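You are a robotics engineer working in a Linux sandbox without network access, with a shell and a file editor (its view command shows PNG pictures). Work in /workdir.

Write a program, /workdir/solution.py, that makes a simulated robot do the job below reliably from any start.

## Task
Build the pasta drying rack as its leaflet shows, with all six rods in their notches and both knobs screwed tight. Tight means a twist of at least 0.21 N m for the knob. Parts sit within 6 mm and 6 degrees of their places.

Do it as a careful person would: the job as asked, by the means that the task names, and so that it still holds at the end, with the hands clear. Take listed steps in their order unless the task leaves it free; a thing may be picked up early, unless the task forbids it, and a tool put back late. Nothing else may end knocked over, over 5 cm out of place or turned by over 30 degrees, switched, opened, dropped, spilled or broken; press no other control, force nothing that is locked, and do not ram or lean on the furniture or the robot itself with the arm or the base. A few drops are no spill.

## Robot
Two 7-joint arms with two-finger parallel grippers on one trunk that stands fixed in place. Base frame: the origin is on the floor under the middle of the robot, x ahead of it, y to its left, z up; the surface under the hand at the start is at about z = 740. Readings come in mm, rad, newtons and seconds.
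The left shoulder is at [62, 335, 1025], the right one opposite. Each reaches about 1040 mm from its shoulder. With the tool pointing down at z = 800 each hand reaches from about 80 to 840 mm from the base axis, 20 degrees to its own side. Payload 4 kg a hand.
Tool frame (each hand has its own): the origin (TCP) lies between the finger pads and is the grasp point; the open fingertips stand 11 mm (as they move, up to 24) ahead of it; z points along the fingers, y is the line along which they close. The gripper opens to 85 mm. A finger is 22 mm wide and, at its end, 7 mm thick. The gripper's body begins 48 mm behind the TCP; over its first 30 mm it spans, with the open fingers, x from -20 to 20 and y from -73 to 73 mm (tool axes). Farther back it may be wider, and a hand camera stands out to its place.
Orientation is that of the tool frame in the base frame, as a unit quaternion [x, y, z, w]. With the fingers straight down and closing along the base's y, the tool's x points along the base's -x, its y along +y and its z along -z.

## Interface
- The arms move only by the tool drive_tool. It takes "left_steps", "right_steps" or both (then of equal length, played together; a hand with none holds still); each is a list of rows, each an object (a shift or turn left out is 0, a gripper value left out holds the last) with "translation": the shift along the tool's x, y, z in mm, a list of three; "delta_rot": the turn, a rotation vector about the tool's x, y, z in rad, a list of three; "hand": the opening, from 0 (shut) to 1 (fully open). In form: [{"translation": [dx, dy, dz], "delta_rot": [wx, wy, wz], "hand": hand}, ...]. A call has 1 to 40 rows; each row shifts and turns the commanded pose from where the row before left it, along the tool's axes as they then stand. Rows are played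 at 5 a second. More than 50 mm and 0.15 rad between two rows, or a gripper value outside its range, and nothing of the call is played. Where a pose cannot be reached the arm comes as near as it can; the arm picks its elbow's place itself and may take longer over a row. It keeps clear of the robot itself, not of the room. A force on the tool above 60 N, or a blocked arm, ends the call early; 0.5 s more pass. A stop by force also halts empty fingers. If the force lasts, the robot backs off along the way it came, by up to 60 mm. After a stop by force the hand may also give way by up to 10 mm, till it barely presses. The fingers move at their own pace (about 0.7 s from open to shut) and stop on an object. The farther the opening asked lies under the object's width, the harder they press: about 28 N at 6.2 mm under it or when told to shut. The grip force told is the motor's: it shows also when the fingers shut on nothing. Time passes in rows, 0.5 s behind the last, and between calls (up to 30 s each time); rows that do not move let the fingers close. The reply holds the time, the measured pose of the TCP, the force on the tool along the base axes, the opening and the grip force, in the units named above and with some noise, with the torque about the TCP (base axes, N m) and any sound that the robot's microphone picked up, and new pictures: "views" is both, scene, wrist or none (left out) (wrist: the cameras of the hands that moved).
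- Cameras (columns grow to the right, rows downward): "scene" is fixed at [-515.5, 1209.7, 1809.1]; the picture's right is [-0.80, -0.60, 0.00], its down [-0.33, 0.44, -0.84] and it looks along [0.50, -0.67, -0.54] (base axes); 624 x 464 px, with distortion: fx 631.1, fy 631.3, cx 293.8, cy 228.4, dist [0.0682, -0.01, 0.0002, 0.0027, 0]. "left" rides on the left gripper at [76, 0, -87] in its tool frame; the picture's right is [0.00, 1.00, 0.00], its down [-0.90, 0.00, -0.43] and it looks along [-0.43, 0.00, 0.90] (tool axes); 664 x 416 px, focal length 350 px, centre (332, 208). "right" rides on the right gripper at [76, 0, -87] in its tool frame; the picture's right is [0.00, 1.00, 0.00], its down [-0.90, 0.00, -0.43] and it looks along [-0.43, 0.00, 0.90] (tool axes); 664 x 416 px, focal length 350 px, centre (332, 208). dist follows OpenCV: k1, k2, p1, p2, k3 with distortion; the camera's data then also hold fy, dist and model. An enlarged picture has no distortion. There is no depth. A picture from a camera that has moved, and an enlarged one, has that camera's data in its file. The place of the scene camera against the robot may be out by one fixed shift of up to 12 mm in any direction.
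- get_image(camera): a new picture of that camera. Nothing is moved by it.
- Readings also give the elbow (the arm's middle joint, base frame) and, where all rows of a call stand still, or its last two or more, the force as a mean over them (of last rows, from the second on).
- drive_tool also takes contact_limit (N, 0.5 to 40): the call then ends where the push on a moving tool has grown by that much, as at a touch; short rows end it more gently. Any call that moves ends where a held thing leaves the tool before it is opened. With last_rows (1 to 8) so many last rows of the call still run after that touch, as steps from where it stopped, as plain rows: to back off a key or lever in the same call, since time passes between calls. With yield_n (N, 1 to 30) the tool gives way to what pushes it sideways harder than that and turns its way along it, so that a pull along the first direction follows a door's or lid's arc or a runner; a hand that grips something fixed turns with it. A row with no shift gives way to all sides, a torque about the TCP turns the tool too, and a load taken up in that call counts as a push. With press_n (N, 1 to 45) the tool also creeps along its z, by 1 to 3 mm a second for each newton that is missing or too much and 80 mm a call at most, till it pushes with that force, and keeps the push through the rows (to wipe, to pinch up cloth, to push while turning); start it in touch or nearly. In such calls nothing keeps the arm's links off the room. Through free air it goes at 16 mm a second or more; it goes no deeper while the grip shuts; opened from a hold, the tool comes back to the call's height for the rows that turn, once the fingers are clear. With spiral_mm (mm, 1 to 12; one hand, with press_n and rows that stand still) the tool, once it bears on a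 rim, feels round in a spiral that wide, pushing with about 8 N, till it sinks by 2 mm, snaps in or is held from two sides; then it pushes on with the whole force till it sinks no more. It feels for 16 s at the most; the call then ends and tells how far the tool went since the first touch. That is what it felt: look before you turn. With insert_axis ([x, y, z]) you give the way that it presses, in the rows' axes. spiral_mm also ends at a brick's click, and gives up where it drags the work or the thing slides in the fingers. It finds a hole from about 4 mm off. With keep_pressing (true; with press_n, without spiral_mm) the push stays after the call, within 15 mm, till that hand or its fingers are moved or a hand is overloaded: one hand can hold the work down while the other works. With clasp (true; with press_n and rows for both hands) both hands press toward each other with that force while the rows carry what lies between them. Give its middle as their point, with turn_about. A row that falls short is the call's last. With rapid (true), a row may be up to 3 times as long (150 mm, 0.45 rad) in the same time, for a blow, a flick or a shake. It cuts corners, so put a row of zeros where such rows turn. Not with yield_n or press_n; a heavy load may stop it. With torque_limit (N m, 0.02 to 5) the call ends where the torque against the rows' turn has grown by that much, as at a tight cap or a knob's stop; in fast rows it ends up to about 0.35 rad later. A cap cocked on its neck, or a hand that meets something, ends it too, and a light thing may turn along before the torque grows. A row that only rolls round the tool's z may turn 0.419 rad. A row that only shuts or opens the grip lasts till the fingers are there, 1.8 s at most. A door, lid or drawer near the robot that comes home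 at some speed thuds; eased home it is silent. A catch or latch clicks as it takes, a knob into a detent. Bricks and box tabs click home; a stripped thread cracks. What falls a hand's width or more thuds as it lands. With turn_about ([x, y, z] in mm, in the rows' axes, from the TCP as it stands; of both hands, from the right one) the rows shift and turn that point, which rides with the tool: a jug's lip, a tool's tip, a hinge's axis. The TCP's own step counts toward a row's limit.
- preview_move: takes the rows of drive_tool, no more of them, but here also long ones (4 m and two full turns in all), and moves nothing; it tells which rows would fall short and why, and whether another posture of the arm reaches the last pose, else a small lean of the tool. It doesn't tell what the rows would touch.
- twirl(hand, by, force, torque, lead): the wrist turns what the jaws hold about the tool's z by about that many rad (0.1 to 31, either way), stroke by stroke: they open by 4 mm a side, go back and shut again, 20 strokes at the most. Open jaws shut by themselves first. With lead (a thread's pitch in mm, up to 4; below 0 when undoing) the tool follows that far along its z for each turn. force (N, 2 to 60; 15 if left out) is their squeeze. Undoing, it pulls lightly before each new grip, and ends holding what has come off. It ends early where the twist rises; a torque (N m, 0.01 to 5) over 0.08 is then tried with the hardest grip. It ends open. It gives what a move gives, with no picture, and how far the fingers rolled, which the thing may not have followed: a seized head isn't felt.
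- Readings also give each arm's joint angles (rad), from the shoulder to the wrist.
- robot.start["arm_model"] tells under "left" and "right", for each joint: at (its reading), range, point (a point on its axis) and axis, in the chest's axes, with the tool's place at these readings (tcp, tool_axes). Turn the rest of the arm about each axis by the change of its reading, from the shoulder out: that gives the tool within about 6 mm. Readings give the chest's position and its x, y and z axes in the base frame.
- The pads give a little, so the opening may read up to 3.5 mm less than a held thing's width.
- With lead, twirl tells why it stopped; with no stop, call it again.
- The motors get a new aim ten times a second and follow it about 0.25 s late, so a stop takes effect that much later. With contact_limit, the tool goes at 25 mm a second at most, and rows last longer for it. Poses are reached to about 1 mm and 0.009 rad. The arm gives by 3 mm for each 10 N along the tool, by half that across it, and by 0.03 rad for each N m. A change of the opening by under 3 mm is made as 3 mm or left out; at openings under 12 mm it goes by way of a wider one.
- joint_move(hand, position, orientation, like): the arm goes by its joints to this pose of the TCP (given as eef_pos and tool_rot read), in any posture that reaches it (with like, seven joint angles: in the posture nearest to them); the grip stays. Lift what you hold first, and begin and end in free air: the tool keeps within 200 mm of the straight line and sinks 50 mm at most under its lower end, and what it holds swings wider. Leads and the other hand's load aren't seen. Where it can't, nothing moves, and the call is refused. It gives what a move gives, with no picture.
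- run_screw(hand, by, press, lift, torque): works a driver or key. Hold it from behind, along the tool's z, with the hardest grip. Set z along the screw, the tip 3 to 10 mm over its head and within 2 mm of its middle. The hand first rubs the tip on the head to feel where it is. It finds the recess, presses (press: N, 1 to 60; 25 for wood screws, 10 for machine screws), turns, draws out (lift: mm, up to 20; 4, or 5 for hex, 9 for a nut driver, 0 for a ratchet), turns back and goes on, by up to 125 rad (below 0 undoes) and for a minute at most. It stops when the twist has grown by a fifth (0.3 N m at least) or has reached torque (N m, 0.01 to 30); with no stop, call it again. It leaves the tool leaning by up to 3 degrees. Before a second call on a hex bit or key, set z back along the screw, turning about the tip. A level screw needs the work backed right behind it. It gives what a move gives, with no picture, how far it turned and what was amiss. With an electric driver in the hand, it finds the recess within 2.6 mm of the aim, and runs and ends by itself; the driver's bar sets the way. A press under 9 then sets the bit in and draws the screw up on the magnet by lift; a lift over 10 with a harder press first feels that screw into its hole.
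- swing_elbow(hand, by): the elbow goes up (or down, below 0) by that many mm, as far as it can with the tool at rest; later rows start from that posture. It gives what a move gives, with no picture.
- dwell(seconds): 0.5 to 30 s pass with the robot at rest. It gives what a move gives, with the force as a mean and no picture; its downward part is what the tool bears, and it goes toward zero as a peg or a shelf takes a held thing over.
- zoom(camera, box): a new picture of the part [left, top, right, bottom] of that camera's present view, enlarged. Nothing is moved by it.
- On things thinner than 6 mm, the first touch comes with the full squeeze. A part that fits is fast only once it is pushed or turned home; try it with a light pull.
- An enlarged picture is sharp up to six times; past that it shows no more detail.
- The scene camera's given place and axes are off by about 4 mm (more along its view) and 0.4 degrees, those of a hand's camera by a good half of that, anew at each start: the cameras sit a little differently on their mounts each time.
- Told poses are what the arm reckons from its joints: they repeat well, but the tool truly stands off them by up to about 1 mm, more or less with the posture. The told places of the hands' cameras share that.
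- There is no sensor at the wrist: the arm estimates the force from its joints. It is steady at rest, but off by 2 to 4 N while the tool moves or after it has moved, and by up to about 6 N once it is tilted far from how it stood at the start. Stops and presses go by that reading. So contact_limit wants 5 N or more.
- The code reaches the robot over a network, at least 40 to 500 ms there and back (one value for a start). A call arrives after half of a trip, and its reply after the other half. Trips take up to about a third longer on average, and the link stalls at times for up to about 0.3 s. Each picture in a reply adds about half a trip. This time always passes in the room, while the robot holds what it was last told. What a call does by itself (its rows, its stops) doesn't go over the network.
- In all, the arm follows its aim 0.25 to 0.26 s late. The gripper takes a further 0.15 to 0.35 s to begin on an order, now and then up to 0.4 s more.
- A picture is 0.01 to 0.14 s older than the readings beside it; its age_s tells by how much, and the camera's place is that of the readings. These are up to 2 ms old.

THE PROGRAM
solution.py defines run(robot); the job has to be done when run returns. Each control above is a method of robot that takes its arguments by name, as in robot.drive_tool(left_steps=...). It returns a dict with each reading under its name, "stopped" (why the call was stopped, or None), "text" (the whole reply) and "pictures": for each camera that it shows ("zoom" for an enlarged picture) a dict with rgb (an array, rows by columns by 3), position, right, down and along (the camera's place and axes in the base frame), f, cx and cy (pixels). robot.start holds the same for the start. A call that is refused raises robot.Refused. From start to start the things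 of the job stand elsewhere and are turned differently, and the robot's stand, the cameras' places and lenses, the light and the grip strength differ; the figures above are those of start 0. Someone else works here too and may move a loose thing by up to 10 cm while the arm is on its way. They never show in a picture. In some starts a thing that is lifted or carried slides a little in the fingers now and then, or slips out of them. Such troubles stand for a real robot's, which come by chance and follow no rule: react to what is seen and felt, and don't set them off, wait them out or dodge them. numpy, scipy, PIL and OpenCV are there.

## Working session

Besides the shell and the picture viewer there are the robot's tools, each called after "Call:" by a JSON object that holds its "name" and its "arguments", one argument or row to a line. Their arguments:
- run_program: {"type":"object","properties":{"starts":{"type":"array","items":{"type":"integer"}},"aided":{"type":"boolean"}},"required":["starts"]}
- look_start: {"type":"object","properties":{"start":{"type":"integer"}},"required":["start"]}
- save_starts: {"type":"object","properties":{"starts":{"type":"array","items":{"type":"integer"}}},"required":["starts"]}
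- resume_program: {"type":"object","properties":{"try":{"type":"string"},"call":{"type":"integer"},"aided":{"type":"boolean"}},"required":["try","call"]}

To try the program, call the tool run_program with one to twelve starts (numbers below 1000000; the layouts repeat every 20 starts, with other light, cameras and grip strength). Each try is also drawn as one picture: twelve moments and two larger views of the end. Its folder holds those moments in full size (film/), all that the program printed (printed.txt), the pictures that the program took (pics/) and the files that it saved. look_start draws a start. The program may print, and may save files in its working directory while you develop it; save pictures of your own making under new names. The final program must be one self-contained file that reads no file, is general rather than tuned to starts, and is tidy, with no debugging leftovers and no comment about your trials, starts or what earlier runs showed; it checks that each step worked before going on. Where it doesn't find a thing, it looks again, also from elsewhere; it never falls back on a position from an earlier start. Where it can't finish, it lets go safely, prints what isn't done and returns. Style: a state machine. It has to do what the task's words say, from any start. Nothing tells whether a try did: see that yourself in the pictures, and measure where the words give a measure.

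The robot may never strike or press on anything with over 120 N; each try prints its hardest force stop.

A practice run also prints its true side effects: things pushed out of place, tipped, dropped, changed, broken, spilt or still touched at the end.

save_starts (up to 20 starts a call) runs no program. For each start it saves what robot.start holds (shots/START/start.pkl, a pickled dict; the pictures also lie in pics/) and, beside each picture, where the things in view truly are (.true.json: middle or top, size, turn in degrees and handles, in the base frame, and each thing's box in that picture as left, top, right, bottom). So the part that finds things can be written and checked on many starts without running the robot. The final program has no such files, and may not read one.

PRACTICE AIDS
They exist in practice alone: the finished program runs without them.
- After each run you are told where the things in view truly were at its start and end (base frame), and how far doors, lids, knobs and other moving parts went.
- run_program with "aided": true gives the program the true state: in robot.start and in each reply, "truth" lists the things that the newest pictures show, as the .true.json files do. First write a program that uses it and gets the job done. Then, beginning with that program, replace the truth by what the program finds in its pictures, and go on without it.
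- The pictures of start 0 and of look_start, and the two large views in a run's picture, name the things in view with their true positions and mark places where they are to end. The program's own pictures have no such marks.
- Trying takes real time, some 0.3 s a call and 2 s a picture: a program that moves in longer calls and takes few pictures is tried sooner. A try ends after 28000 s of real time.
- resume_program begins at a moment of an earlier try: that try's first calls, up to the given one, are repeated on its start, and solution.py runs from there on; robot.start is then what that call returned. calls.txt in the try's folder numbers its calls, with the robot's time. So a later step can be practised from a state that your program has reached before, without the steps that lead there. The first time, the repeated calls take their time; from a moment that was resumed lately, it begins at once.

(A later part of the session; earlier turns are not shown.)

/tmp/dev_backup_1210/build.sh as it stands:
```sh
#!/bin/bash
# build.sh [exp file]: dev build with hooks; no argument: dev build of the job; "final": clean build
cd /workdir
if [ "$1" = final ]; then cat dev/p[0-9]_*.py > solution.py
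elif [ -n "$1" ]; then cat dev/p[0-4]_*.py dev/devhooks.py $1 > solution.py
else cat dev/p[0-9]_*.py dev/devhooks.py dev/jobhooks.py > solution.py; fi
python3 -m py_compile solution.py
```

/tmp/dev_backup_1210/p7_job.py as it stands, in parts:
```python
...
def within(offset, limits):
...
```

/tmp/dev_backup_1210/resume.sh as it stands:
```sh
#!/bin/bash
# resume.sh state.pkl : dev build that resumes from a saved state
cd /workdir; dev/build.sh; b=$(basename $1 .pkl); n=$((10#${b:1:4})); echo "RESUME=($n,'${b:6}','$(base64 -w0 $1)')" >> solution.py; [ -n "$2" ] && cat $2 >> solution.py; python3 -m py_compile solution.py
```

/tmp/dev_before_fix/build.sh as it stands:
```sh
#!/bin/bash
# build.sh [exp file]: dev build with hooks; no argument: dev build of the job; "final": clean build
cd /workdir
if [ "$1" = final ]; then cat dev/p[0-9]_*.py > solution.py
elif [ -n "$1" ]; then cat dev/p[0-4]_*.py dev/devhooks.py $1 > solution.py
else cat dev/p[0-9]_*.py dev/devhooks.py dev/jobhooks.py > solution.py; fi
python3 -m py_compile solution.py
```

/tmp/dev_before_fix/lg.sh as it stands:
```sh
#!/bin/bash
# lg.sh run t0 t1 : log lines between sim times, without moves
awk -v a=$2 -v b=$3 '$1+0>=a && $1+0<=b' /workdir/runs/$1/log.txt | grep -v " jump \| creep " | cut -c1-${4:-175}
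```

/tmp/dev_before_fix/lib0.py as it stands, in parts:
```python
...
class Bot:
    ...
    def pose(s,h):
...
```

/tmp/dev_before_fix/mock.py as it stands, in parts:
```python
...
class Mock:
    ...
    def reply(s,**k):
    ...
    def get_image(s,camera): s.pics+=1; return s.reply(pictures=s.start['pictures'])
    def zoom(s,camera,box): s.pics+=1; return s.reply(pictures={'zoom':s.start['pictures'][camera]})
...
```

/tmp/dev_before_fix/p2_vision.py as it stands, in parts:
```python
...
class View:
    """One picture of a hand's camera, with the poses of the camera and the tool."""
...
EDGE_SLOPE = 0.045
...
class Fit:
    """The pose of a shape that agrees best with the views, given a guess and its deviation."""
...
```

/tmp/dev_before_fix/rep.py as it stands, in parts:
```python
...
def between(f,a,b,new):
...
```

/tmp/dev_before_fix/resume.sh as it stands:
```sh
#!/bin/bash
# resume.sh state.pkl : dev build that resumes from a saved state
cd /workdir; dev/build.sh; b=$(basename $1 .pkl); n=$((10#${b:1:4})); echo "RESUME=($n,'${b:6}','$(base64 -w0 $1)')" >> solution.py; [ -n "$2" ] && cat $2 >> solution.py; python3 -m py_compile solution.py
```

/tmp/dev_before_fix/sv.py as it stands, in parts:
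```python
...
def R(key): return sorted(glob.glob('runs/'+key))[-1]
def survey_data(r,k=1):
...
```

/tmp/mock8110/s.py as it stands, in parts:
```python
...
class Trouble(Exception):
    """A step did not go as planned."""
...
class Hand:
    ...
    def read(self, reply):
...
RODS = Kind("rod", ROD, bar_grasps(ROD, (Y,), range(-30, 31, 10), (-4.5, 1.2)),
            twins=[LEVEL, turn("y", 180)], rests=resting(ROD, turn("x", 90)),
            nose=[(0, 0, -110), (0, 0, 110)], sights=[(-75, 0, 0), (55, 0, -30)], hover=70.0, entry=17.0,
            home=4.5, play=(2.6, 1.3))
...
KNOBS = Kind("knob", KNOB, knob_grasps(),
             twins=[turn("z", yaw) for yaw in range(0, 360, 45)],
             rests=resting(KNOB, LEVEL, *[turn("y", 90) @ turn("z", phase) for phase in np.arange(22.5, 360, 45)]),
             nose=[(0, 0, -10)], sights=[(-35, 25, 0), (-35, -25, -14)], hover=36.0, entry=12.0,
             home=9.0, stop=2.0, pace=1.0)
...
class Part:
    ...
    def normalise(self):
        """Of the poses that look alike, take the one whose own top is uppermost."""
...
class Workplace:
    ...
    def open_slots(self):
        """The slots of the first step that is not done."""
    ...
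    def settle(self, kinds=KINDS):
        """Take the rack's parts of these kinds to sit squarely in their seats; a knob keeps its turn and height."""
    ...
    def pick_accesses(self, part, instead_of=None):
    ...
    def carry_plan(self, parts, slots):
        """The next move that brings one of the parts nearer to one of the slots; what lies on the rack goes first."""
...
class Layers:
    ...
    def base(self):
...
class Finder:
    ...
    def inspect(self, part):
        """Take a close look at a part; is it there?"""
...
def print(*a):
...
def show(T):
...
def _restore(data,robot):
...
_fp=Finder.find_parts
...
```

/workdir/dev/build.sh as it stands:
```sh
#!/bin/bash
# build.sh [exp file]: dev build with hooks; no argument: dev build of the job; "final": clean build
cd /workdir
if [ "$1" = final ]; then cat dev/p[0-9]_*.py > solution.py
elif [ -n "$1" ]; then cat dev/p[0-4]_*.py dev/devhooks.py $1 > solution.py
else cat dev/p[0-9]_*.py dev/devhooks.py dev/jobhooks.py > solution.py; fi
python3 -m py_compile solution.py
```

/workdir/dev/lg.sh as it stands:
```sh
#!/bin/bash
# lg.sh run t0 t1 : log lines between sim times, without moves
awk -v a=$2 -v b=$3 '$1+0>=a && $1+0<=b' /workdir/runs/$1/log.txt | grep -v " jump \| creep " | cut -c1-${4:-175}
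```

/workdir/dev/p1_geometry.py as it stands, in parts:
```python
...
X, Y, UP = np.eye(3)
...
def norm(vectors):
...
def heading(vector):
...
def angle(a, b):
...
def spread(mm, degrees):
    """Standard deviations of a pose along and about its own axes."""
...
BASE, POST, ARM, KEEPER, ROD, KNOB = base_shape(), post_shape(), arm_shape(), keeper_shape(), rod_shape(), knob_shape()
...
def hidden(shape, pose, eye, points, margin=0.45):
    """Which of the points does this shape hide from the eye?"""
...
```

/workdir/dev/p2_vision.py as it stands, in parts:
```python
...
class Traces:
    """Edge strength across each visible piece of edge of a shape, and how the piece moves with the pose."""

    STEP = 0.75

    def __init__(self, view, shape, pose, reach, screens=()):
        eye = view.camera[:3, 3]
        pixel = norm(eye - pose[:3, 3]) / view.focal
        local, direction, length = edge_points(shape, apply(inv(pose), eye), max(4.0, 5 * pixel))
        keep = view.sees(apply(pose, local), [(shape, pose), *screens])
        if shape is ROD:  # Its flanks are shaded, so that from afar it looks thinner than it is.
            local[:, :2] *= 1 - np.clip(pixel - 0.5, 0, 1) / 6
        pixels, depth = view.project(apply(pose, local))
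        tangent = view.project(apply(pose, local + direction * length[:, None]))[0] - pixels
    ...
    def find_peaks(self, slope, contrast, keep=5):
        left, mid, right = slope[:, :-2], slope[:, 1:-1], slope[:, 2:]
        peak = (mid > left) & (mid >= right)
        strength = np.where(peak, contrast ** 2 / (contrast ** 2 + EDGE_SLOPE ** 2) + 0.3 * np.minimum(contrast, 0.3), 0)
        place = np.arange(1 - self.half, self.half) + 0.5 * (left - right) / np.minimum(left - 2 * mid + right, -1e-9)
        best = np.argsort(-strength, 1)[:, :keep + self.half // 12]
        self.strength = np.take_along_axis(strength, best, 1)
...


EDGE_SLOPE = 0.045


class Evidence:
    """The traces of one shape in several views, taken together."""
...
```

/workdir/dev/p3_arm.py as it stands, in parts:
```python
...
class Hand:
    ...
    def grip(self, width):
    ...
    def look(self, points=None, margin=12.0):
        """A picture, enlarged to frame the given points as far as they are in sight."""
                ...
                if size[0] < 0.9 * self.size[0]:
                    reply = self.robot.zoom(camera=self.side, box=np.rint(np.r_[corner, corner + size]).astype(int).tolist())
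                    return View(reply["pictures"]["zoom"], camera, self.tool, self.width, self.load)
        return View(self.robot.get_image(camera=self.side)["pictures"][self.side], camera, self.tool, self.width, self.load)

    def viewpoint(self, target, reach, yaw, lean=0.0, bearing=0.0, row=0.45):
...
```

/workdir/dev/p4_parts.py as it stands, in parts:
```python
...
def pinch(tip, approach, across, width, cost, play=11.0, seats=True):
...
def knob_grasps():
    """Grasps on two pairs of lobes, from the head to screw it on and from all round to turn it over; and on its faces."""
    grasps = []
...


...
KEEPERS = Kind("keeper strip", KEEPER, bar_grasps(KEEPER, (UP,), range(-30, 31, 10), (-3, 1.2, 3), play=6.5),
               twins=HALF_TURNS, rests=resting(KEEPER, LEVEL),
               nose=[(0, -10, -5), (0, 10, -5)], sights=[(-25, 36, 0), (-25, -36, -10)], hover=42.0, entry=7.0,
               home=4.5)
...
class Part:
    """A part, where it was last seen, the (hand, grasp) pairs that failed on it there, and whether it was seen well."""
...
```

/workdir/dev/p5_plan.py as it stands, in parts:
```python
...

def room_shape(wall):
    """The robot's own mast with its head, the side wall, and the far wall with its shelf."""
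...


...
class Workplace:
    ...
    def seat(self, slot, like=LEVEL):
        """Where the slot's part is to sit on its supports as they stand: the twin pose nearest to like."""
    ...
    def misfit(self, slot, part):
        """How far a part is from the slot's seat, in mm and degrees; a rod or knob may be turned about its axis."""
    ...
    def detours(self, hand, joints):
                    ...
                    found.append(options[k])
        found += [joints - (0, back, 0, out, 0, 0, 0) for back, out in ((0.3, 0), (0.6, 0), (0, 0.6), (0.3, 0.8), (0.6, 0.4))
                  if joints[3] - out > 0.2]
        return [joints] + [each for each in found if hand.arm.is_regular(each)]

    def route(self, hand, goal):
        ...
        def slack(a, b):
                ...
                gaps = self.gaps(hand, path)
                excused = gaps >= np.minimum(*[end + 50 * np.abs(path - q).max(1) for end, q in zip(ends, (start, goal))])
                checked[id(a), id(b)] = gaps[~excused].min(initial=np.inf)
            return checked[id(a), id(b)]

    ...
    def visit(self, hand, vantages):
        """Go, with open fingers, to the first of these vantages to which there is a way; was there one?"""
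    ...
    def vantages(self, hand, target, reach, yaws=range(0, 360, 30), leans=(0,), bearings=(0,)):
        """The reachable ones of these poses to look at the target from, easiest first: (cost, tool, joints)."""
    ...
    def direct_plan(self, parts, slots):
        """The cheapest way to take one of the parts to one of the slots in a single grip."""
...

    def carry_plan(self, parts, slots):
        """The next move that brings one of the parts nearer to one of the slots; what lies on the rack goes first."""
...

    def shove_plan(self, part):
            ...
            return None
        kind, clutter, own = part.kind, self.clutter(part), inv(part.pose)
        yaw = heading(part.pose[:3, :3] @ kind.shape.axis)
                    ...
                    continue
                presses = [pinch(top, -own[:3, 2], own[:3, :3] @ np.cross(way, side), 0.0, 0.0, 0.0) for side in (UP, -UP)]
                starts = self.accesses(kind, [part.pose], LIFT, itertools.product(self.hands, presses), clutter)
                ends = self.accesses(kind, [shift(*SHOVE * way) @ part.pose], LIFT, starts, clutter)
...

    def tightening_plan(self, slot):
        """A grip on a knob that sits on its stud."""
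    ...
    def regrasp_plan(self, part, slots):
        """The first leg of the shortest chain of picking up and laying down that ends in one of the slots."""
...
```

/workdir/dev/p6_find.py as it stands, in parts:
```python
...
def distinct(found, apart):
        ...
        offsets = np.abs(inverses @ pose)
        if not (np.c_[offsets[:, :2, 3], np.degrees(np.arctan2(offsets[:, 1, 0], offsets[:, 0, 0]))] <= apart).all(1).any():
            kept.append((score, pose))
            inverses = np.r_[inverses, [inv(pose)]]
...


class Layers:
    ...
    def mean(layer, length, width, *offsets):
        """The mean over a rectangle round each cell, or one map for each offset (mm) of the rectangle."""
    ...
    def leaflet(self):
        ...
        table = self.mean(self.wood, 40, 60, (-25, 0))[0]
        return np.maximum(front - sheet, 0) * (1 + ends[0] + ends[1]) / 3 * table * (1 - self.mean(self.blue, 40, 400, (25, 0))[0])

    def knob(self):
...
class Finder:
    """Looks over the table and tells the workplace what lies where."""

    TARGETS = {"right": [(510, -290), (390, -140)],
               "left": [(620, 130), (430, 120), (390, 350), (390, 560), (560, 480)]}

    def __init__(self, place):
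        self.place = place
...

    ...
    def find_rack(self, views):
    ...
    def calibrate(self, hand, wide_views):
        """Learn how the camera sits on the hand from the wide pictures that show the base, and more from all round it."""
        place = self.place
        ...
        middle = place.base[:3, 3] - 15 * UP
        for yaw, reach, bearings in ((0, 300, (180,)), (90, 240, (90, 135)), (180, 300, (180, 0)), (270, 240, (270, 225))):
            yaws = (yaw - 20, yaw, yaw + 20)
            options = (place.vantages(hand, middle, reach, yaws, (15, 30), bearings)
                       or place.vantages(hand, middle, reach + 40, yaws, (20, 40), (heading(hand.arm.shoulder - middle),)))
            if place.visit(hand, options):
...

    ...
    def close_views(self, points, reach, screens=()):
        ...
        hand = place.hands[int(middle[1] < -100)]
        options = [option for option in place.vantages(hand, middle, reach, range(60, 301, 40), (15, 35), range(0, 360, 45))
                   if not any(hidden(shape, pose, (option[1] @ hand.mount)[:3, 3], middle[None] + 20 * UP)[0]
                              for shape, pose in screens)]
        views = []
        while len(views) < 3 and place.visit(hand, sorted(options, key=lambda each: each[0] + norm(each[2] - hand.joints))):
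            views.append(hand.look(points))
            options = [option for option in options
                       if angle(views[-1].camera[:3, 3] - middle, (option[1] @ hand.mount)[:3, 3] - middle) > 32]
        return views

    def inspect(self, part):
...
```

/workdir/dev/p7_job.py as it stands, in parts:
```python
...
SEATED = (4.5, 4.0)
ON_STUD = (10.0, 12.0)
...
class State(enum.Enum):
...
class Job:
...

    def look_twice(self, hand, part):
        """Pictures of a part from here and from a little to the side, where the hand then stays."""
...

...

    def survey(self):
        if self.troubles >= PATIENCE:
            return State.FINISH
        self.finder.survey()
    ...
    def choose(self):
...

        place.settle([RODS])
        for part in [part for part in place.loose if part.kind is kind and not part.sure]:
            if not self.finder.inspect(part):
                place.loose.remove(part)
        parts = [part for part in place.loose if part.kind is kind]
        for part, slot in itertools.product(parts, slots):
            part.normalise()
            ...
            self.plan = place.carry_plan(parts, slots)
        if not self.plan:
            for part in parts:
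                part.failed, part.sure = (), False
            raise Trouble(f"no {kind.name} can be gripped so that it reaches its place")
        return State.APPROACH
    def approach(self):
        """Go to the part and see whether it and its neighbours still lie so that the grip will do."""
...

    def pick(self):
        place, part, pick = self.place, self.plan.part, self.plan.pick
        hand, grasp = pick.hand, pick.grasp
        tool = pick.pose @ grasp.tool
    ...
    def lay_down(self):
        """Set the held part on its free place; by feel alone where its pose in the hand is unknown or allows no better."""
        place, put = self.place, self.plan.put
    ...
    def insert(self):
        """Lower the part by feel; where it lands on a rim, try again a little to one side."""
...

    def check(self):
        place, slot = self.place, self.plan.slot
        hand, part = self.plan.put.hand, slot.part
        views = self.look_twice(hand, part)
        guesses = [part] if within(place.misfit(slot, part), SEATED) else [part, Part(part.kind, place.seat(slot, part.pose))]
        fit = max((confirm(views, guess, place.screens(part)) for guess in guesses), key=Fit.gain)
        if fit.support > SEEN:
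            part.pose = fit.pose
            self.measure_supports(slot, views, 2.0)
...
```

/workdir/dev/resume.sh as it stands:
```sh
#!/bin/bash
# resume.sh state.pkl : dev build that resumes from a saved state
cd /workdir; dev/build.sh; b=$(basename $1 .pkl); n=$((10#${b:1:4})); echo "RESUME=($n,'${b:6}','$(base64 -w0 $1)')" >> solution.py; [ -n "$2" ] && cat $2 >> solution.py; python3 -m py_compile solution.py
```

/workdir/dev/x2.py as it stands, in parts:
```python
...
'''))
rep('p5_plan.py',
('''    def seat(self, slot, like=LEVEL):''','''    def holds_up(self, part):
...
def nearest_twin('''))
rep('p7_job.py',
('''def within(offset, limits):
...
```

```bash
cd /workdir; export OMP_NUM_THREADS=1; cat > dev/t29.py <<'EOF'
exec(open('dev/sv.py').read())
for f in sys.argv[1:]:
    J=_restore(open(f,'rb').read(),None); W=J.place; W.settle([RODS])
    slots=W.open_slots(); kind=slots[0].kind; parts=[p for p in W.loose if p.kind is kind]
    for p in parts: p.normalise(); print(show(p.pose),len(W.pick_accesses(p)))
    t=time.time(); P=W.carry_plan(parts,slots)
    print(f,'%.0fs'%(time.time()-t),P and (P.pick.hand.side,P.pick.grasp.width,show(P.pick.pose),show(P.put.pose),show(P.pick.pose@P.pick.grasp.tool)))
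EOF
python3 dev/t29.py runs/021_start65/s0736_choose.pkl runs/021_start63/s1219_choose.pkl runs/021_start63/s1277_choose.pkl runs/021_start60/s0458_choose.pkl; dev/resume.sh runs/021_start65/s0736_choose.pkl
```

```text
[592.77, -157.75, 761.84] [2.93, -2.0, -0.08] 0
runs/021_start65/s0736_choose.pkl 12s ('right', 0.0, '[592.77, -157.75, 761.84] [2.93, -2.0, -0.08]', '[576.79, -158.57, 761.84] [2.93, -2.0, -0.08]', '[592.77, -157.75, 793.54] [2.93, 0.0, 180.0]')
[402.18, -163.31, 765.33] [179.2, 0.0, 90.03] 0
[382.1, -164.69, 765.23] [179.26, -0.0, 89.97] 0
runs/021_start63/s1219_choose.pkl 14s ('left', 0.0, '[402.18, -163.31, 765.33] [179.2, 0.0, 90.03]', '[418.18, -163.54, 765.33] [179.2, 0.0, 90.03]', '[402.18, -163.31, 797.68] [-0.8, 0.0, 180.0]')
[382.59, -159.56, 774.62] [179.36, 0.0, 89.62] 0
[402.38, -163.21, 765.3] [179.29, 0.0, 89.94] 0
runs/021_start63/s1277_choose.pkl 13s ('left', 0.0, '[382.59, -159.56, 774.62] [179.36, 0.0, 89.62]', '[366.59, -159.38, 774.62] [179.36, 0.0, 89.62]', '[382.59, -159.56, 807.68] [-0.64, 0.0, 180.0]')
[303.94, -247.47, 764.79] [177.38, 0.0, 89.63] 24
[341.0, -249.18, 764.59] [177.19, 0.0, 90.0] 36
[378.52, -250.01, 764.14] [177.3, 0.0, 90.15] 40
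runs/021_start60/s0458_choose.pkl 1s ('left', np.float64(12.0), '[378.52, -250.01, 764.14] [177.3, 0.0, 90.15]', '[417.81, -23.38, 953.9] [-75.27, 0.12, 89.88]', '[378.53, -249.97, 777.64] [-92.7, -0.15, -180.0]')
```

```bash
cd /workdir; export OMP_NUM_THREADS=1; python3 - <<'EOF'
import sys; sys.path.insert(0,'dev'); from rep import *
between('p5_plan.py','    def carry_plan(self','        kind, clutter, own = part.kind','''    def on_rack(self, part):
        return part.pose[2, 3] > self.base[2, 3] + 20

    def carry_plan(self, parts, slots):
        """The next carry that brings one of the parts nearer to one of the slots; what lies on the rack goes first."""
        for group in filter(None, (list(filter(self.on_rack, parts)), parts)):
            plans = itertools.chain([self.direct_plan(group, slots)], (self.regrasp_plan(part, slots) for part in group))
            if plan := next(filter(None, plans), None):
                return plan
        return None

    def shove_plan(self, parts):
        """A short drag under shut fingers for the uppermost of the parts that lie too near something to be gripped."""
        hemmed = [part for part in parts if not self.on_rack(part) and not self.pick_accesses(part)]
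        return next(filter(None, map(self.freeing_drag, sorted(hemmed, key=lambda part: -part.pose[2, 3]))), None)

    def freeing_drag(self, part):
        """The drag toward the nearest place where the part could be gripped, and not toward the table's edge."""
''')
between('p7_job.py','        place.settle([RODS])\n        for part in [part','        for part, slot in itertools.product','''        place.settle([RODS])
        parts = self.loose_parts(kind)
''')
rep('p7_job.py',('''        if not self.plan:
            for part in parts:
                part.failed, part.sure = (), False
            raise Trouble''','''        if not self.plan and parts:
            for part in parts:
                part.failed, part.sure = (), False
            parts = self.loose_parts(kind)
            self.plan = place.carry_plan(parts, slots) or place.shove_plan(parts)
        if not self.plan:
            raise Trouble'''),
('''    def look_twice(self''','''    def loose_parts(self, kind):
        """The loose parts of a kind, after a close look at those that were not seen well."""
        loose = self.place.loose
        for part in [part for part in loose if part.kind is kind and not part.sure]:
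            if not self.finder.inspect(part):
                loose.remove(part)
        return [part for part in loose if part.kind is kind]

    def look_twice(self'''))
EOF
sed -n '/    def choose/,/    def approach/p' dev/p7_job.py; dev/resume.sh runs/021_start65/s0736_choose.pkl
```

```text
    def choose(self):
        place = self.place
        if self.stale:
            return State.SURVEY
        done = sum(slot.done for slot in place.slots)
        if done > self.progress:
            self.progress, self.troubles, self.carries = done, 0, 0
        slots = place.open_slots()
        self.carries += 1
        if not slots or self.carries > 3 * PATIENCE:
            return State.FINISH
        kind = slots[0].kind
        if kind is KEEPERS and len(slots) == 2 and not self.reviewed:
            return State.REVIEW

        place.settle([RODS])
        parts = self.loose_parts(kind)
        for part, slot in itertools.product(parts, slots):
            part.normalise()
            if not slot.part and within(place.misfit(slot, part), ON_STUD if kind is KNOBS else SEATED):
                place.loose.remove(part)
                slot.part = part
                return State.CHOOSE
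        if loose_knobs := [slot for slot in slots if slot.part]:
            self.plan = place.tightening_plan(loose_knobs[0])
        elif not parts:
            raise Lost(f"no loose {kind.name} is in sight")
        else:
            self.plan = place.carry_plan(parts, slots)
        if not self.plan and parts:
            for part in parts:
                part.failed, part.sure = (), False
            parts = self.loose_parts(kind)
            self.plan = place.carry_plan(parts, slots) or place.shove_plan(parts)
        if not self.plan:
            raise Trouble(f"no {kind.name} can be gripped so that it reaches its place")
        return State.APPROACH

    def approach(self):
```

```bash
cd /workdir; export OMP_NUM_THREADS=1; python3 - <<'EOF'
import sys; sys.path.insert(0,'dev'); from rep import *
between('p7_job.py','        place.settle([RODS])\n        parts = self','    def approach(self)','''        place.settle([RODS])
        parts, free = self.loose_parts(kind), [slot for slot in slots if not slot.part]
        for part, slot in itertools.product(parts, free):
            part.normalise()
            if within(place.misfit(slot, part), ON_STUD if kind is KNOBS else SEATED):
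                place.loose.remove(part)
                slot.part = part
                return State.CHOOSE
        self.plan = first(place.tightening_plan(slot) for slot in slots if slot.part) or place.carry_plan(parts, free)
        if not self.plan:
            for part in parts:
                part.failed, part.sure = (), False
            parts = self.loose_parts(kind)
            self.plan = place.carry_plan(parts, free) or place.shove_plan(parts)
        if not self.plan:
            raise Trouble(f"no {kind.name} is in sight that can be gripped and brought to its place")
        return State.APPROACH

''')
between('p5_plan.py','        for group in filter(None, (list','    def shove_plan','''        for group in filter(None, (list(filter(self.on_rack, parts)), parts)):
            if plan := self.direct_plan(group, slots) or first(self.regrasp_plan(part, slots) for part in group):
                return plan
        return None

''')
rep('p5_plan.py',("        return next(filter(None, map(self.freeing_drag, sorted(hemmed, key=lambda part: -part.pose[2, 3]))), None)","        return first(self.freeing_drag(part) for part in sorted(hemmed, key=lambda part: -part.pose[2, 3]))"),
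('''def room_shape(wall):''','''def first(options):
    """The first of the options that is not None, if there is one."""
    return next((option for option in options if option is not None), None)


def room_shape(wall):'''))
EOF
grep -n "first\b" dev/p[1-7]_*.py; dev/resume.sh runs/021_start65/s0736_choose.pkl
```

```text
dev/p3_arm.py:62:        first = np.stack([np.cross(hinge, upper), hinge, upper], -1)
dev/p3_arm.py:66:        joints = np.c_[self.euler(first), bend, self.euler(last)] * self.signs
dev/p3_arm.py:157:        for first in range(0, len(rows), 40):
dev/p3_arm.py:158:            self.read(self.robot.drive_tool(**{self.side + "_steps": rows[first:first + 40]}, **options))
dev/p4_parts.py:67:    nose: list  # its points that go in first
dev/p5_plan.py:16:def first(options):
dev/p5_plan.py:17:    """The first of the options that is not None, if there is one."""
dev/p5_plan.py:82:        """The slots of the first step that is not done."""
dev/p5_plan.py:87:        """The parts that a slot's part is to sit on, the one that shows best first."""
dev/p5_plan.py:233:        """Go, with open fingers, to the first of these vantages to which there is a way; was there one?"""
dev/p5_plan.py:253:        """The reachable ones of these poses to look at the target from, easiest first: (cost, tool, joints)."""
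dev/p5_plan.py:339:        """The next carry that brings one of the parts nearer to one of the slots; what lies on the rack goes first."""
dev/p5_plan.py:341:            if plan := self.direct_plan(group, slots) or first(self.regrasp_plan(part, slots) for part in group):
dev/p5_plan.py:348:        return first(self.freeing_drag(part) for part in sorted(hemmed, key=lambda part: -part.pose[2, 3]))
dev/p5_plan.py:406:        """The first leg of the shortest chain of picking up and laying down that ends in one of the slots."""
dev/p6_find.py:151:    """Where some bar seems to lie with its top at about this height, likeliest first: the top's middle, x along it."""
dev/p7_job.py:194:        self.plan = first(place.tightening_plan(slot) for slot in slots if slot.part) or place.carry_plan(parts, free)
```

```bash
cd /workdir; sed -i 's/def first(options)/def first_of(options)/; s/ or first(self/ or first_of(self/; s/return first(self/return first_of(self/' dev/p5_plan.py; sed -i 's/= first(place/= first_of(place/' dev/p7_job.py; dev/resume.sh runs/021_start65/s0736_choose.pkl
```

```text
(no output)
```

Call:
{"name": "resume_program", "arguments": {
  "try": "021_start65",
  "call": 736,
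  "aided": true
}}

```text
start 65: the program ran to its end; ended at 2439 s after 463 calls; force stops 0; side effects: none; picture: runs/022_start65/film.png
truly, at the start (base frame, mm): rack base middle [445.0, 125.0, 767.0], turned -163.0 degrees; post middle [496.0, 305.0, 764.0], turned 90.0 degrees; notched arm middle [499.0, 435.0, 761.0], turned -90.0 degrees; keeper strip middle [541.0, -162.0, 763.0], turned -178.0 degrees; post middle [496.0, 367.0, 764.0], turned 90.0 degrees; notched arm middle [545.0, 523.0, 761.0], turned -68.0 degrees; keeper strip middle [586.0, -160.0, 763.0], turned -178.0 degrees; rod middle [312.0, -171.0, 764.0], turned -88.0 degrees; rod middle [349.0, -170.0, 764.0], turned -88.0 degrees; rod middle [386.0, -168.0, 764.0], turned -88.0 degrees; rod middle [423.0, -167.0, 764.0], turned -88.0 degrees; rod middle [460.0, -165.0, 764.0], turned -88.0 degrees; rod middle [497.0, -164.0, 764.0], turned -88.0 degrees; knob middle [285.0, 299.0, 755.0], turned -84.0 degrees; knob middle [366.0, 522.0, 760.0], turned -76.0 degrees; rod board middle [453.0, -165.0, 753.0], turned -88.0 degrees
truly, at the end (base frame, mm): rack base middle [445.0, 125.0, 767.0], turned -163.0 degrees; post middle [335.0, 92.0, 870.0], turned -162.0 degrees; notched arm middle [334.0, 92.0, 949.0], turned 18.0 degrees; keeper strip middle [555.0, 159.0, 965.0], turned 17.0 degrees; post middle [555.0, 158.0, 870.0], turned 16.0 degrees; notched arm middle [555.0, 158.0, 949.0], turned -162.0 degrees; keeper strip middle [334.0, 92.0, 965.0], turned 18.0 degrees; rod middle [453.0, 98.0, 953.0], turned 17.0 degrees; rod middle [462.0, 66.0, 953.0], turned -163.0 degrees; rod middle [416.0, 217.0, 953.0], turned 17.0 degrees; rod middle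 [473.0, 33.0, 953.0], turned -163.0 degrees; rod middle [435.0, 152.0, 953.0], turned -163.0 degrees; rod middle [424.0, 184.0, 953.0], turned -163.0 degrees; knob middle [555.0, 158.0, 980.0], turned -143.0 degrees; knob middle [334.0, 92.0, 980.0], turned -141.0 degrees
1431 PICK: the fingers missed the knob
2029 CHOOSE: no knob is in sight that can be gripped and brought to its place
2439 The rack is built and both knobs are tight.
```

```bash
cd /workdir; dev/lg.sh 022_start65 1140 1290 | grep -v "fit "; grep "STATE\|##\|FOUND\|      knob" runs/022_start65/log.txt | awk '$1>1290' | cut -c1-170
```

```text
1149.6 resumed
1149.6 STATE choose call 737
1188.9    best keeper [1, 2, 3] [591.5, -158.3, 763.1] [2.8, -0.4, -0.0] d [-1.24 -0.45 1.35 0.05 1.60 -0.15] sup 0.93 len 2266
1188.9    best keeper [1, 2, 3] [591.5, -158.3, 763.1] [2.8, -0.3, -0.0] d [-0.00 0.00 -0.00 0.00 -0.33 0.00] sup 0.93 len 2266
1188.9 STATE approach call 750 keeper strip right tilt 0/0 [591.5, -158.3, 763.1] [2.8, -0.3, -0.0] -> [575.5, -159.0, 763.1] [2.8, -0.3, -0.0]
1219.7    best keeper [4, 5] [591.1, -158.2, 762.0] [2.8, -0.1, 0.0] d [-0.36 0.11 -1.12 0.07 0.19 -0.01] sup 0.91 len 1598
1219.7    best keeper [4, 5] [591.1, -158.2, 762.0] [2.8, -0.1, 0.0] d [-0.01 0.00 -0.01 0.00 -0.11 -0.00] sup 0.91 len 1598
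1219.7 STATE shove call 758
1226.0    STOP right stopped in row 10 (right hand): the force on the tool changed by as much as was asked; the commanded pose now lies on the row's line, as far along as 
1226.0   guarded right left [-0.1 -0.1  5.4] F [-1.6 -1.   0.8]
1228.4   guarded right left [2.8 0.8 0. ] F [3.9 0.1 5.8]
1232.0 STATE choose call 765
1249.5    best keeper [6, 7, 8] [577.7, -158.4, 762.9] [3.3, -0.6, -0.0] d [2.18 0.55 0.91 -0.07 -0.45 0.57] sup 0.95 len 2216
1249.5    best keeper [6, 7, 8] [577.7, -158.4, 762.9] [3.3, -0.4, -0.0] d [-0.00 0.00 0.00 0.00 -0.44 -0.00] sup 0.95 len 2216
1249.5 STATE approach call 776 keeper strip right tilt 0/0 [577.7, -158.4, 762.9] [3.3, -0.4, -0.0] -> [334.7, 91.5, 966.3] [-163.1, -0.2, -0.1]
1262.3    best keeper [9, 10] [577.7, -158.5, 763.0] [3.4, 3.1, 0.5] d [0.04 -0.07 0.04 0.48 3.55 0.09] sup 0.98 len 1099
1262.3    best keeper [9, 10] [577.9, -158.3, 762.7] [3.4, 1.2, 0.5] d [0.16 0.11 -0.27 -0.00 1.20 0.01] sup 0.97 len 908
1262.3 STATE pick call 783
1271.7   descended [[-0.06, 0.04, -0.2]] dt 7.0
1273.7   guarded right left [0.1 0.3 0.2] F [1.5 0.2 0.2]
1281.1 STATE align call 798
1304.9 STATE insert call 811
1324.0 STATE check call 828
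1328.4 ## misfit check keeper strip [1.2 0.5] [334.9  92.9 965.9] ([334.0, 93.0, 965.0], 17.0, 0)
1328.4 ## misfit check keeper strip [0.9 0.4] [334.4  91.8 964.1] ([334.0, 93.0, 965.0], 17.0, 0)
1328.4 STATE choose call 833
1388.7 STATE approach call 857 knob left tilt 0/0 [366.1, 522.0, 759.8] [-121.0, -0.0, 0.3] -> [556.4, 158.3, 978.8] [106.9, -0.1, 0.2]
1419.4 STATE pick call 866
1431.3 ## PICK: the fingers missed the knob
1431.3 STATE recover call 874
1437.1 STATE survey call 878
1506.5 FOUND 1s 12 built; 2 trays; base [445.0, 124.8, 794.0] [16.9, 0.0, 0.0]
1506.5       knob [285.1, 298.8, 754.8] [-86.0, 68.5, 88.3] err 0
1506.5       knob [366.0, 522.2, 760.3] [-121.1, 0.4, -0.7] err 0
1506.5 STATE choose call 915
1578.2 STATE approach call 937 knob left tilt 30/30 [285.2, 298.8, 754.9] [-85.7, 67.5, 88.6] -> [430.0, 400.0, 765.0] [-60.0, 67.5, 90.0]
1624.4 STATE pick call 945
1638.8 STATE lay_down call 956
1652.9 STATE choose call 965
1652.9 STATE approach call 965 knob right tilt 60/30 [430.0, 400.3, 765.2] [-59.5, 67.7, 90.4] -> [430.0, 400.0, 760.0] [60.0, 0.0, 0.0]
1686.3 STATE pick call 979
1701.2 STATE lay_down call 990
1731.8 STATE choose call 1003
1731.8 STATE approach call 1003 knob left tilt 0/0 [430.6, 400.8, 759.9] [59.8, -0.1, -0.0] -> [555.0, 158.2, 980.0] [-118.1, 0.0, 0.0]
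1751.2 STATE pick call 1013
1765.9 STATE align call 1024
1789.0 STATE insert call 1037
1804.4 STATE screw call 1051
2024.5 STATE check call 1071
2028.9 ## misfit check knob [1.5 0.2] [554.8 157.4 980.6] ([555.0, 158.0, 980.0], -141.0, 0)
2028.9 ## misfit check knob [1.4 0.6] [554.7 157.4 980.8] ([555.0, 158.0, 980.0], -141.0, 0)
2028.9 STATE choose call 1076
2028.9 ## CHOOSE: no knob is in sight that can be gripped and brought to its place
2028.9 STATE recover call 1076
2032.4 STATE survey call 1078
2104.6 FOUND 2s 13 built; 2 trays; base [444.9, 125.0, 794.0] [16.8, 0.0, 0.0]
2104.6       knob [352.5, 442.4, 762.9] [0.0, 0.0, 0.0] err 3
2104.6 STATE choose call 1115
2138.3 STATE approach call 1125 knob left tilt 0/0 [352.6, 442.9, 760.1] [-31.5, 0.0, -0.2] -> [334.8, 91.7, 980.0] [-73.2, 0.0, 0.0]
2171.0 STATE pick call 1135
2185.6 STATE align call 1146
2202.4 STATE insert call 1158
2217.9 STATE screw call 1172
2429.7 STATE check call 1192
2434.1 ## misfit check knob [1.2 0.3] [334.   91.9 980.2] ([334.0, 92.0, 980.0], -141.0, 0)
2434.1 ## misfit check knob [0.2 0.5] [334.1  92.2 979.4] ([334.0, 92.0, 980.0], -141.0, 0)
2434.1 STATE choose call 1197
2434.1 STATE finish call 1197
2439.4 ## The rack is built and both knobs are tight.
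```

View /workdir/runs/022_start65/film.png

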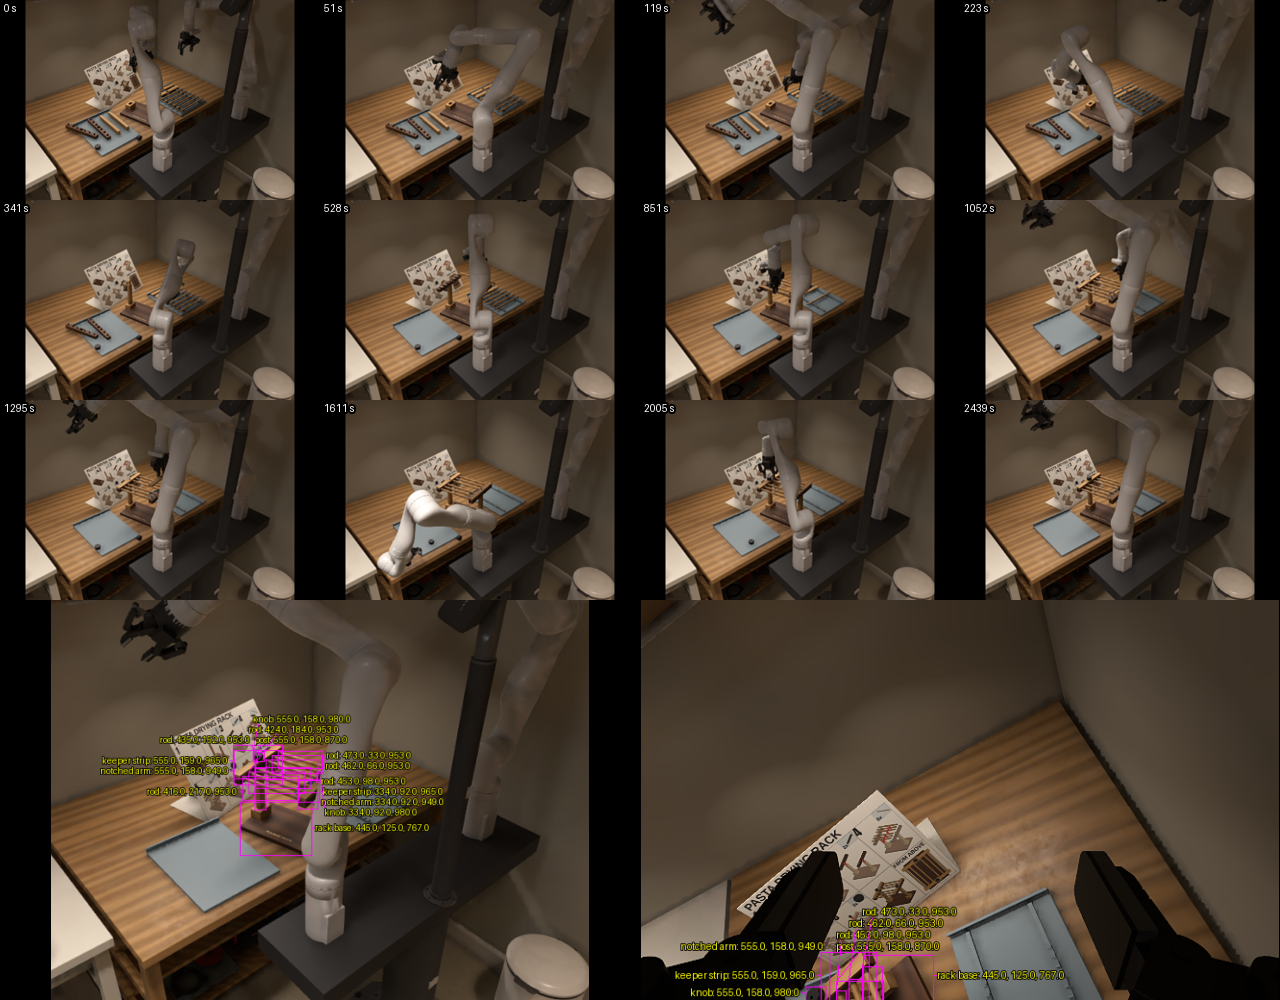

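```bash
cd /workdir
dev/build.sh final; head -5 solution.py; python3 -m pyflakes solution.py 2>&1 | head; awk 'length>120 {print FILENAME":"FNR": "length}' dev/p[1-7]_*.py; wc -l solution.py; grep -n "#" solution.py | grep -v "# ----" | cut -c1-170
```

```text
import contextlib
import copy
import enum
import functools
import itertools
python3.13: No module named pyflakes
dev/p2_vision.py:89: 121
dev/p3_arm.py:241: 125
dev/p3_arm.py:243: 124
dev/p4_parts.py:47: 122
dev/p5_plan.py:194: 125
dev/p5_plan.py:210: 122
dev/p5_plan.py:363: 123
dev/p6_find.py:65: 124
dev/p6_find.py:109: 131
dev/p6_find.py:347: 122
dev/p6_find.py:352: 123
dev/p6_find.py:355: 123
dev/p6_find.py:401: 124
dev/p6_find.py:405: 124
dev/p7_job.py:194: 121
dev/p7_job.py:277: 123
dev/p7_job.py:412: 126
2249 solution.py
15:# Poses: 4 x 4 matrices, millimetres
90:# Shapes of the parts
298:# Fitting a shape to the edges in pictures
355:        if shape is ROD:  # Its flanks are shaded, so that from afar it looks thinner than it is.
482:# Arms: postures, clearances and moves
760:# The parts: how they are held, how they rest and where they belong
821:    twins: list  # turns after which it fits its place as before
822:    rests: list  # its poses on a level top
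823:    nose: list  # its points that go in first
824:    sights: list  # offsets of the tool (x, y, up) from which its place shows past it
825:    hover: float  # the height at which it passes over everything
826:    entry: float  # the height from which it may touch the rim
827:    home: float  # the height below which it is in, and may be let go
828:    stop: float = -2.0  # the height down to which it is driven
829:    pace: float = 2.5  # the mm a row at which it is driven there
830:    play: tuple = (0.8, 0.7)  # the steps along the tool's x and y by which its way in is sought
934:# The workplace: what stands where, ways through it, and choosing grasps
1363:# Finding things on the table
1366:SURE, SEEN, LIKELY = 0.66, 0.55, 0.45  # shares of a shape's edges that pictures bear out
1367:IN_SIGHT = 150.0  # the length of edge that tells whether a bar is there
1786:# The job
1857:    # Looking
1889:        if shape is ROD and unmoved.support > SURE:  # Only its width shows, which tells nothing finer.
1944:    # States
```

```bash
cd /workdir; export OMP_NUM_THREADS=1; python3 - <<'EOF'
import sys; sys.path.insert(0,'dev'); from rep import *
s=open('dev/p1_geometry.py').read()
open('dev/p1_geometry.py','w').write('''"""Build the pasta drying rack: posts, notched arms, six rods, keeper strips and knobs, in the leaflet's order.

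The hands' cameras find the parts by fitting their shapes to the edges in the pictures. A state machine (Job) then
takes one part at a time: it chooses a hand and a grip, picks the part, measures it in the fingers and its seat on
the rack, lowers it by feel and checks it. After any trouble it gets clear, looks over the table again and goes on.
"""

'''+s)
rep('p2_vision.py',("""        strength = np.where(peak, contrast ** 2 / (contrast ** 2 + EDGE_SLOPE ** 2) + 0.3 * np.minimum(contrast, 0.3), 0)
""","""        strength = contrast ** 2 / (contrast ** 2 + self.EDGE_SLOPE ** 2) + 0.3 * np.minimum(contrast, 0.3)
        strength = np.where(peak, strength, 0)
"""),("EDGE_SLOPE = 0.045\n\n\n",""),("    STEP = 0.75\n","    STEP = 0.75\n    EDGE_SLOPE = 0.045\n"))
rep('p3_arm.py',("""                    reply = self.robot.zoom(camera=self.side, box=np.rint(np.r_[corner, corner + size]).astype(int).tolist())
                    return View(reply["pictures"]["zoom"], camera, self.tool, self.width, self.load)
        return View(self.robot.get_image(camera=self.side)["pictures"][self.side], camera, self.tool, self.width, self.load)
""","""                    box = np.rint(np.r_[corner, corner + size]).astype(int).tolist()
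                    picture = self.robot.zoom(camera=self.side, box=box)["pictures"]["zoom"]
                    return View(picture, camera, self.tool, self.width, self.load)
        picture = self.robot.get_image(camera=self.side)["pictures"][self.side]
        return View(picture, camera, self.tool, self.width, self.load)
"""))
rep('p4_parts.py',("Grasps on two pairs of lobes, from the head to screw it on and from all round to turn it over; and on its faces.","Grasps on the lobes, from the head to screw it on and from all round to turn it over; and on its faces."))
rep('p5_plan.py',("""        found += [joints - (0, back, 0, out, 0, 0, 0) for back, out in ((0.3, 0), (0.6, 0), (0, 0.6), (0.3, 0.8), (0.6, 0.4))
                  if joints[3] - out > 0.2]
""","""        found += [joints - (0, back, 0, out, 0, 0, 0)
                  for back, out in ((0.3, 0), (0.6, 0), (0, 0.6), (0.3, 0.8), (0.6, 0.4)) if joints[3] - out > 0.2]
"""),("""                excused = gaps >= np.minimum(*[end + 50 * np.abs(path - q).max(1) for end, q in zip(ends, (start, goal))])
""","""                near_ends = [end + 50 * np.abs(path - joints).max(1) for end, joints in zip(ends, (start, goal))]
                excused = gaps >= np.minimum(*near_ends)
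"""),("""                presses = [pinch(top, -own[:3, 2], own[:3, :3] @ np.cross(way, side), 0.0, 0.0, 0.0) for side in (UP, -UP)]
""","""                across = own[:3, :3] @ np.cross(way, UP)
                presses = [pinch(top, -own[:3, 2], flip * across, 0.0, cost=0.0, play=0.0) for flip in (1, -1)]
"""))
rep('p6_find.py',("""        if not (np.c_[offsets[:, :2, 3], np.degrees(np.arctan2(offsets[:, 1, 0], offsets[:, 0, 0]))] <= apart).all(1).any():
""","""        turns = np.degrees(np.arctan2(offsets[:, 1, 0], offsets[:, 0, 0]))
        if not (np.c_[offsets[:, :2, 3], turns] <= apart).all(1).any():
"""),("""        return np.maximum(front - sheet, 0) * (1 + ends[0] + ends[1]) / 3 * table * (1 - self.mean(self.blue, 40, 400, (25, 0))[0])
""","""        board = self.mean(self.blue, 40, 400, (25, 0))[0]
        return np.maximum(front - sheet, 0) * (1 + ends[0] + ends[1]) / 3 * table * (1 - board)
"""),("Learn how the camera sits on the hand from the wide pictures that show the base, and more from all round it.","Learn how the camera sits on the hand from the wide pictures that show the base and from closer ones."),
("""        for yaw, reach, bearings in ((0, 300, (180,)), (90, 240, (90, 135)), (180, 300, (180, 0)), (270, 240, (270, 225))):
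            yaws = (yaw - 20, yaw, yaw + 20)
""","""        own_side = (heading(hand.arm.shoulder - middle),)
        for yaw, reach, bearings in self.CALIBRATION_SIGHTS:
            yaws = (yaw - 20, yaw, yaw + 20)
"""),("(20, 40), (heading(hand.arm.shoulder - middle),)))","(20, 40), own_side))"),
("""(560, 480)]}
""","""(560, 480)]}
    CALIBRATION_SIGHTS = ((0, 300, (180,)), (90, 240, (90, 135)), (180, 300, (180, 0)), (270, 240, (270, 225)))
"""),
("""        options = [option for option in place.vantages(hand, middle, reach, range(60, 301, 40), (15, 35), range(0, 360, 45))
                   if not any(hidden(shape, pose, (option[1] @ hand.mount)[:3, 3], middle[None] + 20 * UP)[0]
                              for shape, pose in screens)]
        views = []
        while len(views) < 3 and place.visit(hand, sorted(options, key=lambda each: each[0] + norm(each[2] - hand.joints))):
            views.append(hand.look(points))
            options = [option for option in options
                       if angle(views[-1].camera[:3, 3] - middle, (option[1] @ hand.mount)[:3, 3] - middle) > 32]
        return views
""","""
        def eye(vantage):
            return (vantage[1] @ hand.mount)[:3, 3]

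        def effort(vantage):
            return vantage[0] + norm(vantage[2] - hand.joints)

        options = place.vantages(hand, middle, reach, range(60, 301, 40), (15, 35), range(0, 360, 45))
        options = [option for option in options
                   if not any(hidden(shape, pose, eye(option), middle[None] + 20 * UP)[0] for shape, pose in screens)]
        views = []
        while len(views) < 3 and place.visit(hand, sorted(options, key=effort)):
            views.append(hand.look(points))
            options = [option for option in options if angle(views[-1].camera[:3, 3] - middle, eye(option) - middle) > 32]
        return views
"""),("options = [option for option in options if angle(views[-1].camera[:3, 3] - middle, eye(option) - middle) > 32]","options = [each for each in options if angle(views[-1].camera[:3, 3] - middle, eye(each) - middle) > 32]"))
rep('p7_job.py',("""        self.plan = first_of(place.tightening_plan(slot) for slot in slots if slot.part) or place.carry_plan(parts, free)
""","""        tightening = first_of(place.tightening_plan(slot) for slot in slots if slot.part)
        self.plan = tightening or place.carry_plan(parts, free)
"""),("Set the held part on its free place; by feel alone where its pose in the hand is unknown or allows no better.","Set the held part on its free place; by feel alone if its pose in the hand is unknown or allows no better."),
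("""        guesses = [part] if within(place.misfit(slot, part), SEATED) else [part, Part(part.kind, place.seat(slot, part.pose))]
""","""        guesses = [part]
        if not within(place.misfit(slot, part), SEATED):
            guesses.append(Part(part.kind, place.seat(slot, part.pose)))
"""),("""    def check(self):
""","""    def check(self):
        \"\"\"Does the part sit in its seat? One that was let go part of the way in may have dropped home.\"\"\"
"""),("""    def survey(self):
""","""    def survey(self):
        \"\"\"Look over the whole table.\"\"\"
"""),("""    def choose(self):
""","""    def choose(self):
        \"\"\"Settle on the next part, its slot, the hand and the grip.\"\"\"
"""),("""    def pick(self):
""","""    def pick(self):
        \"\"\"Come down on the part by feel, grip it and lift it; a knob that sits on its stud stays there.\"\"\"
"""))
EOF
awk 'length>120 {print FILENAME":"FNR": "length}' dev/p[1-7]_*.py; grep -n EDGE_SLOPE dev/*.py | cut -c1-100; dev/build.sh; (python3 dev/mock.py 15 2>&1 | tail -4) & (python3 dev/t29.py runs/021_start65/s0736_choose.pkl; cat > dev/t30.py <<'EOF'
exec(open('dev/sv.py').read())
VERBOSE[0]=False
J=_restore(open('runs/021_start65/s0736_choose.pkl','rb').read(),None); W=J.place
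P=W.shove_plan([p for p in W.loose if p.kind is KEEPERS]); print(show(P.pick.pose@P.pick.grasp.tool),show(P.put.pose))
r=R('021*66'); D,V=survey_data(r); W=_restore(D['state'],None); F=Finder(W); W.base=None; F.find_rack(V); print(show(W.base),[t['centre']+[t['yaw']] for t in D['truth'] if t['name']=='rack base'])
W.robot=type('o',(),{'truth':D['truth']}); _fp(F,V); print(len(W.loose)); print([(Fit([v],BASE,W.base,spread(3.,1.)).length) for v in V])
EOF
python3 dev/t30.py); wait
```

```text
dev/p2_vision.py:55:    EDGE_SLOPE = 0.045
dev/p2_vision.py:90:        strength = contrast ** 2 / (contrast ** 2 + self.EDGE_SLOPE ** 2) + 0.3 
[592.77, -157.75, 761.84] [2.93, -2.0, -0.08] 0
runs/021_start65/s0736_choose.pkl 14s None
1005 The rack is built and both knobs are tight.
15 sim 1005 s, calls 727, pics 152, real 15 s, built 14 /tmp/mock8437
[592.77, -157.75, 793.54] [2.93, 0.0, 180.0] [576.79, -158.57, 761.84] [2.93, -2.0, -0.08]
[455.79, 164.83, 794.0] [29.41, 0.0, 0.0] [[456.0, 164.0, 767.0, 29.0]]
11
[np.float64(863.6918167992458), np.float64(1509.0057542741142), np.float64(1555.8422732387494), np.float64(1521.8391808042952), np.float64(1713.6041876833597), np.float64(1250.365383553985), np.float64(963.7485815915863)]
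```

```bash
cd /workdir; grep -m1 -A15 FOUND runs/021_start66/log.txt | cut -c1-120; for r in runs/021*; do awk '/FOUND/{n++; next} n==1 && /^ *[0-9.]+       /{c++} END{printf "%d ",c}' $r/log.txt; done
```

```text
 137.7 FOUND 132s 0 built; 0 trays; base [456.7, 163.0, 794.9] [29.3, -0.0, 0.0]
 137.7       rod [319.4, -155.8, 767.2] [177.1, -1.3, 90.2] err 3
 137.7       post [491.4, 355.0, 768.8] [89.5, 0.1, 90.2] err 7
 137.7       notched arm [501.1, 586.5, 763.1] [-120.2, -4.3, 4.4] err 3
 137.7       post [491.3, 416.5, 769.2] [89.5, 0.3, 90.1] err 7
 137.7       rod [356.2, -157.4, 767.4] [177.3, 3.1, 90.8] err 3
 137.7       notched arm [495.8, 483.8, 766.7] [-90.4, 0.3, 0.3] err 7
 137.7       keeper strip [593.9, -169.6, 761.6] [-3.2, -1.3, -0.4] err 2
 137.7       keeper strip [547.3, -167.3, 764.6] [-3.0, 0.2, -0.7] err 2
 137.7       rod [502.6, -166.1, 774.7] [177.5, 2.7, 92.6] err 11
 137.7       knob [305.5, 604.5, 762.9] [0.0, 0.0, 0.0] err 8
 137.7       knob [346.5, 482.9, 764.4] [0.0, 0.0, 0.0] err 4
 137.7    best board [1, 2, 3, 4, 5, 6, 7] [449.1, -162.6, 748.7] [-3.1, -0.3, 0.5] d [-6.97 -1.44 -1.33 0.53 -0.30 -0.1
 137.7    best board [1, 2, 3, 4, 5, 6, 7] [468.5, 456.0, 755.4] [-0.4, 0.1, 0.4] d [2.55 -0.02 5.40 0.40 0.05 -0.39] su
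 137.7 STATE choose call 59
 137.7 STATE approach call 59 post left tilt 40/49 [491.3, 416.5, 769.2] [89.5, 0.3, 90.1] -> [557.0, 219.3, 870.9] [29.
14 14 14 14 14 14 14 14 14 14 11 14 
```

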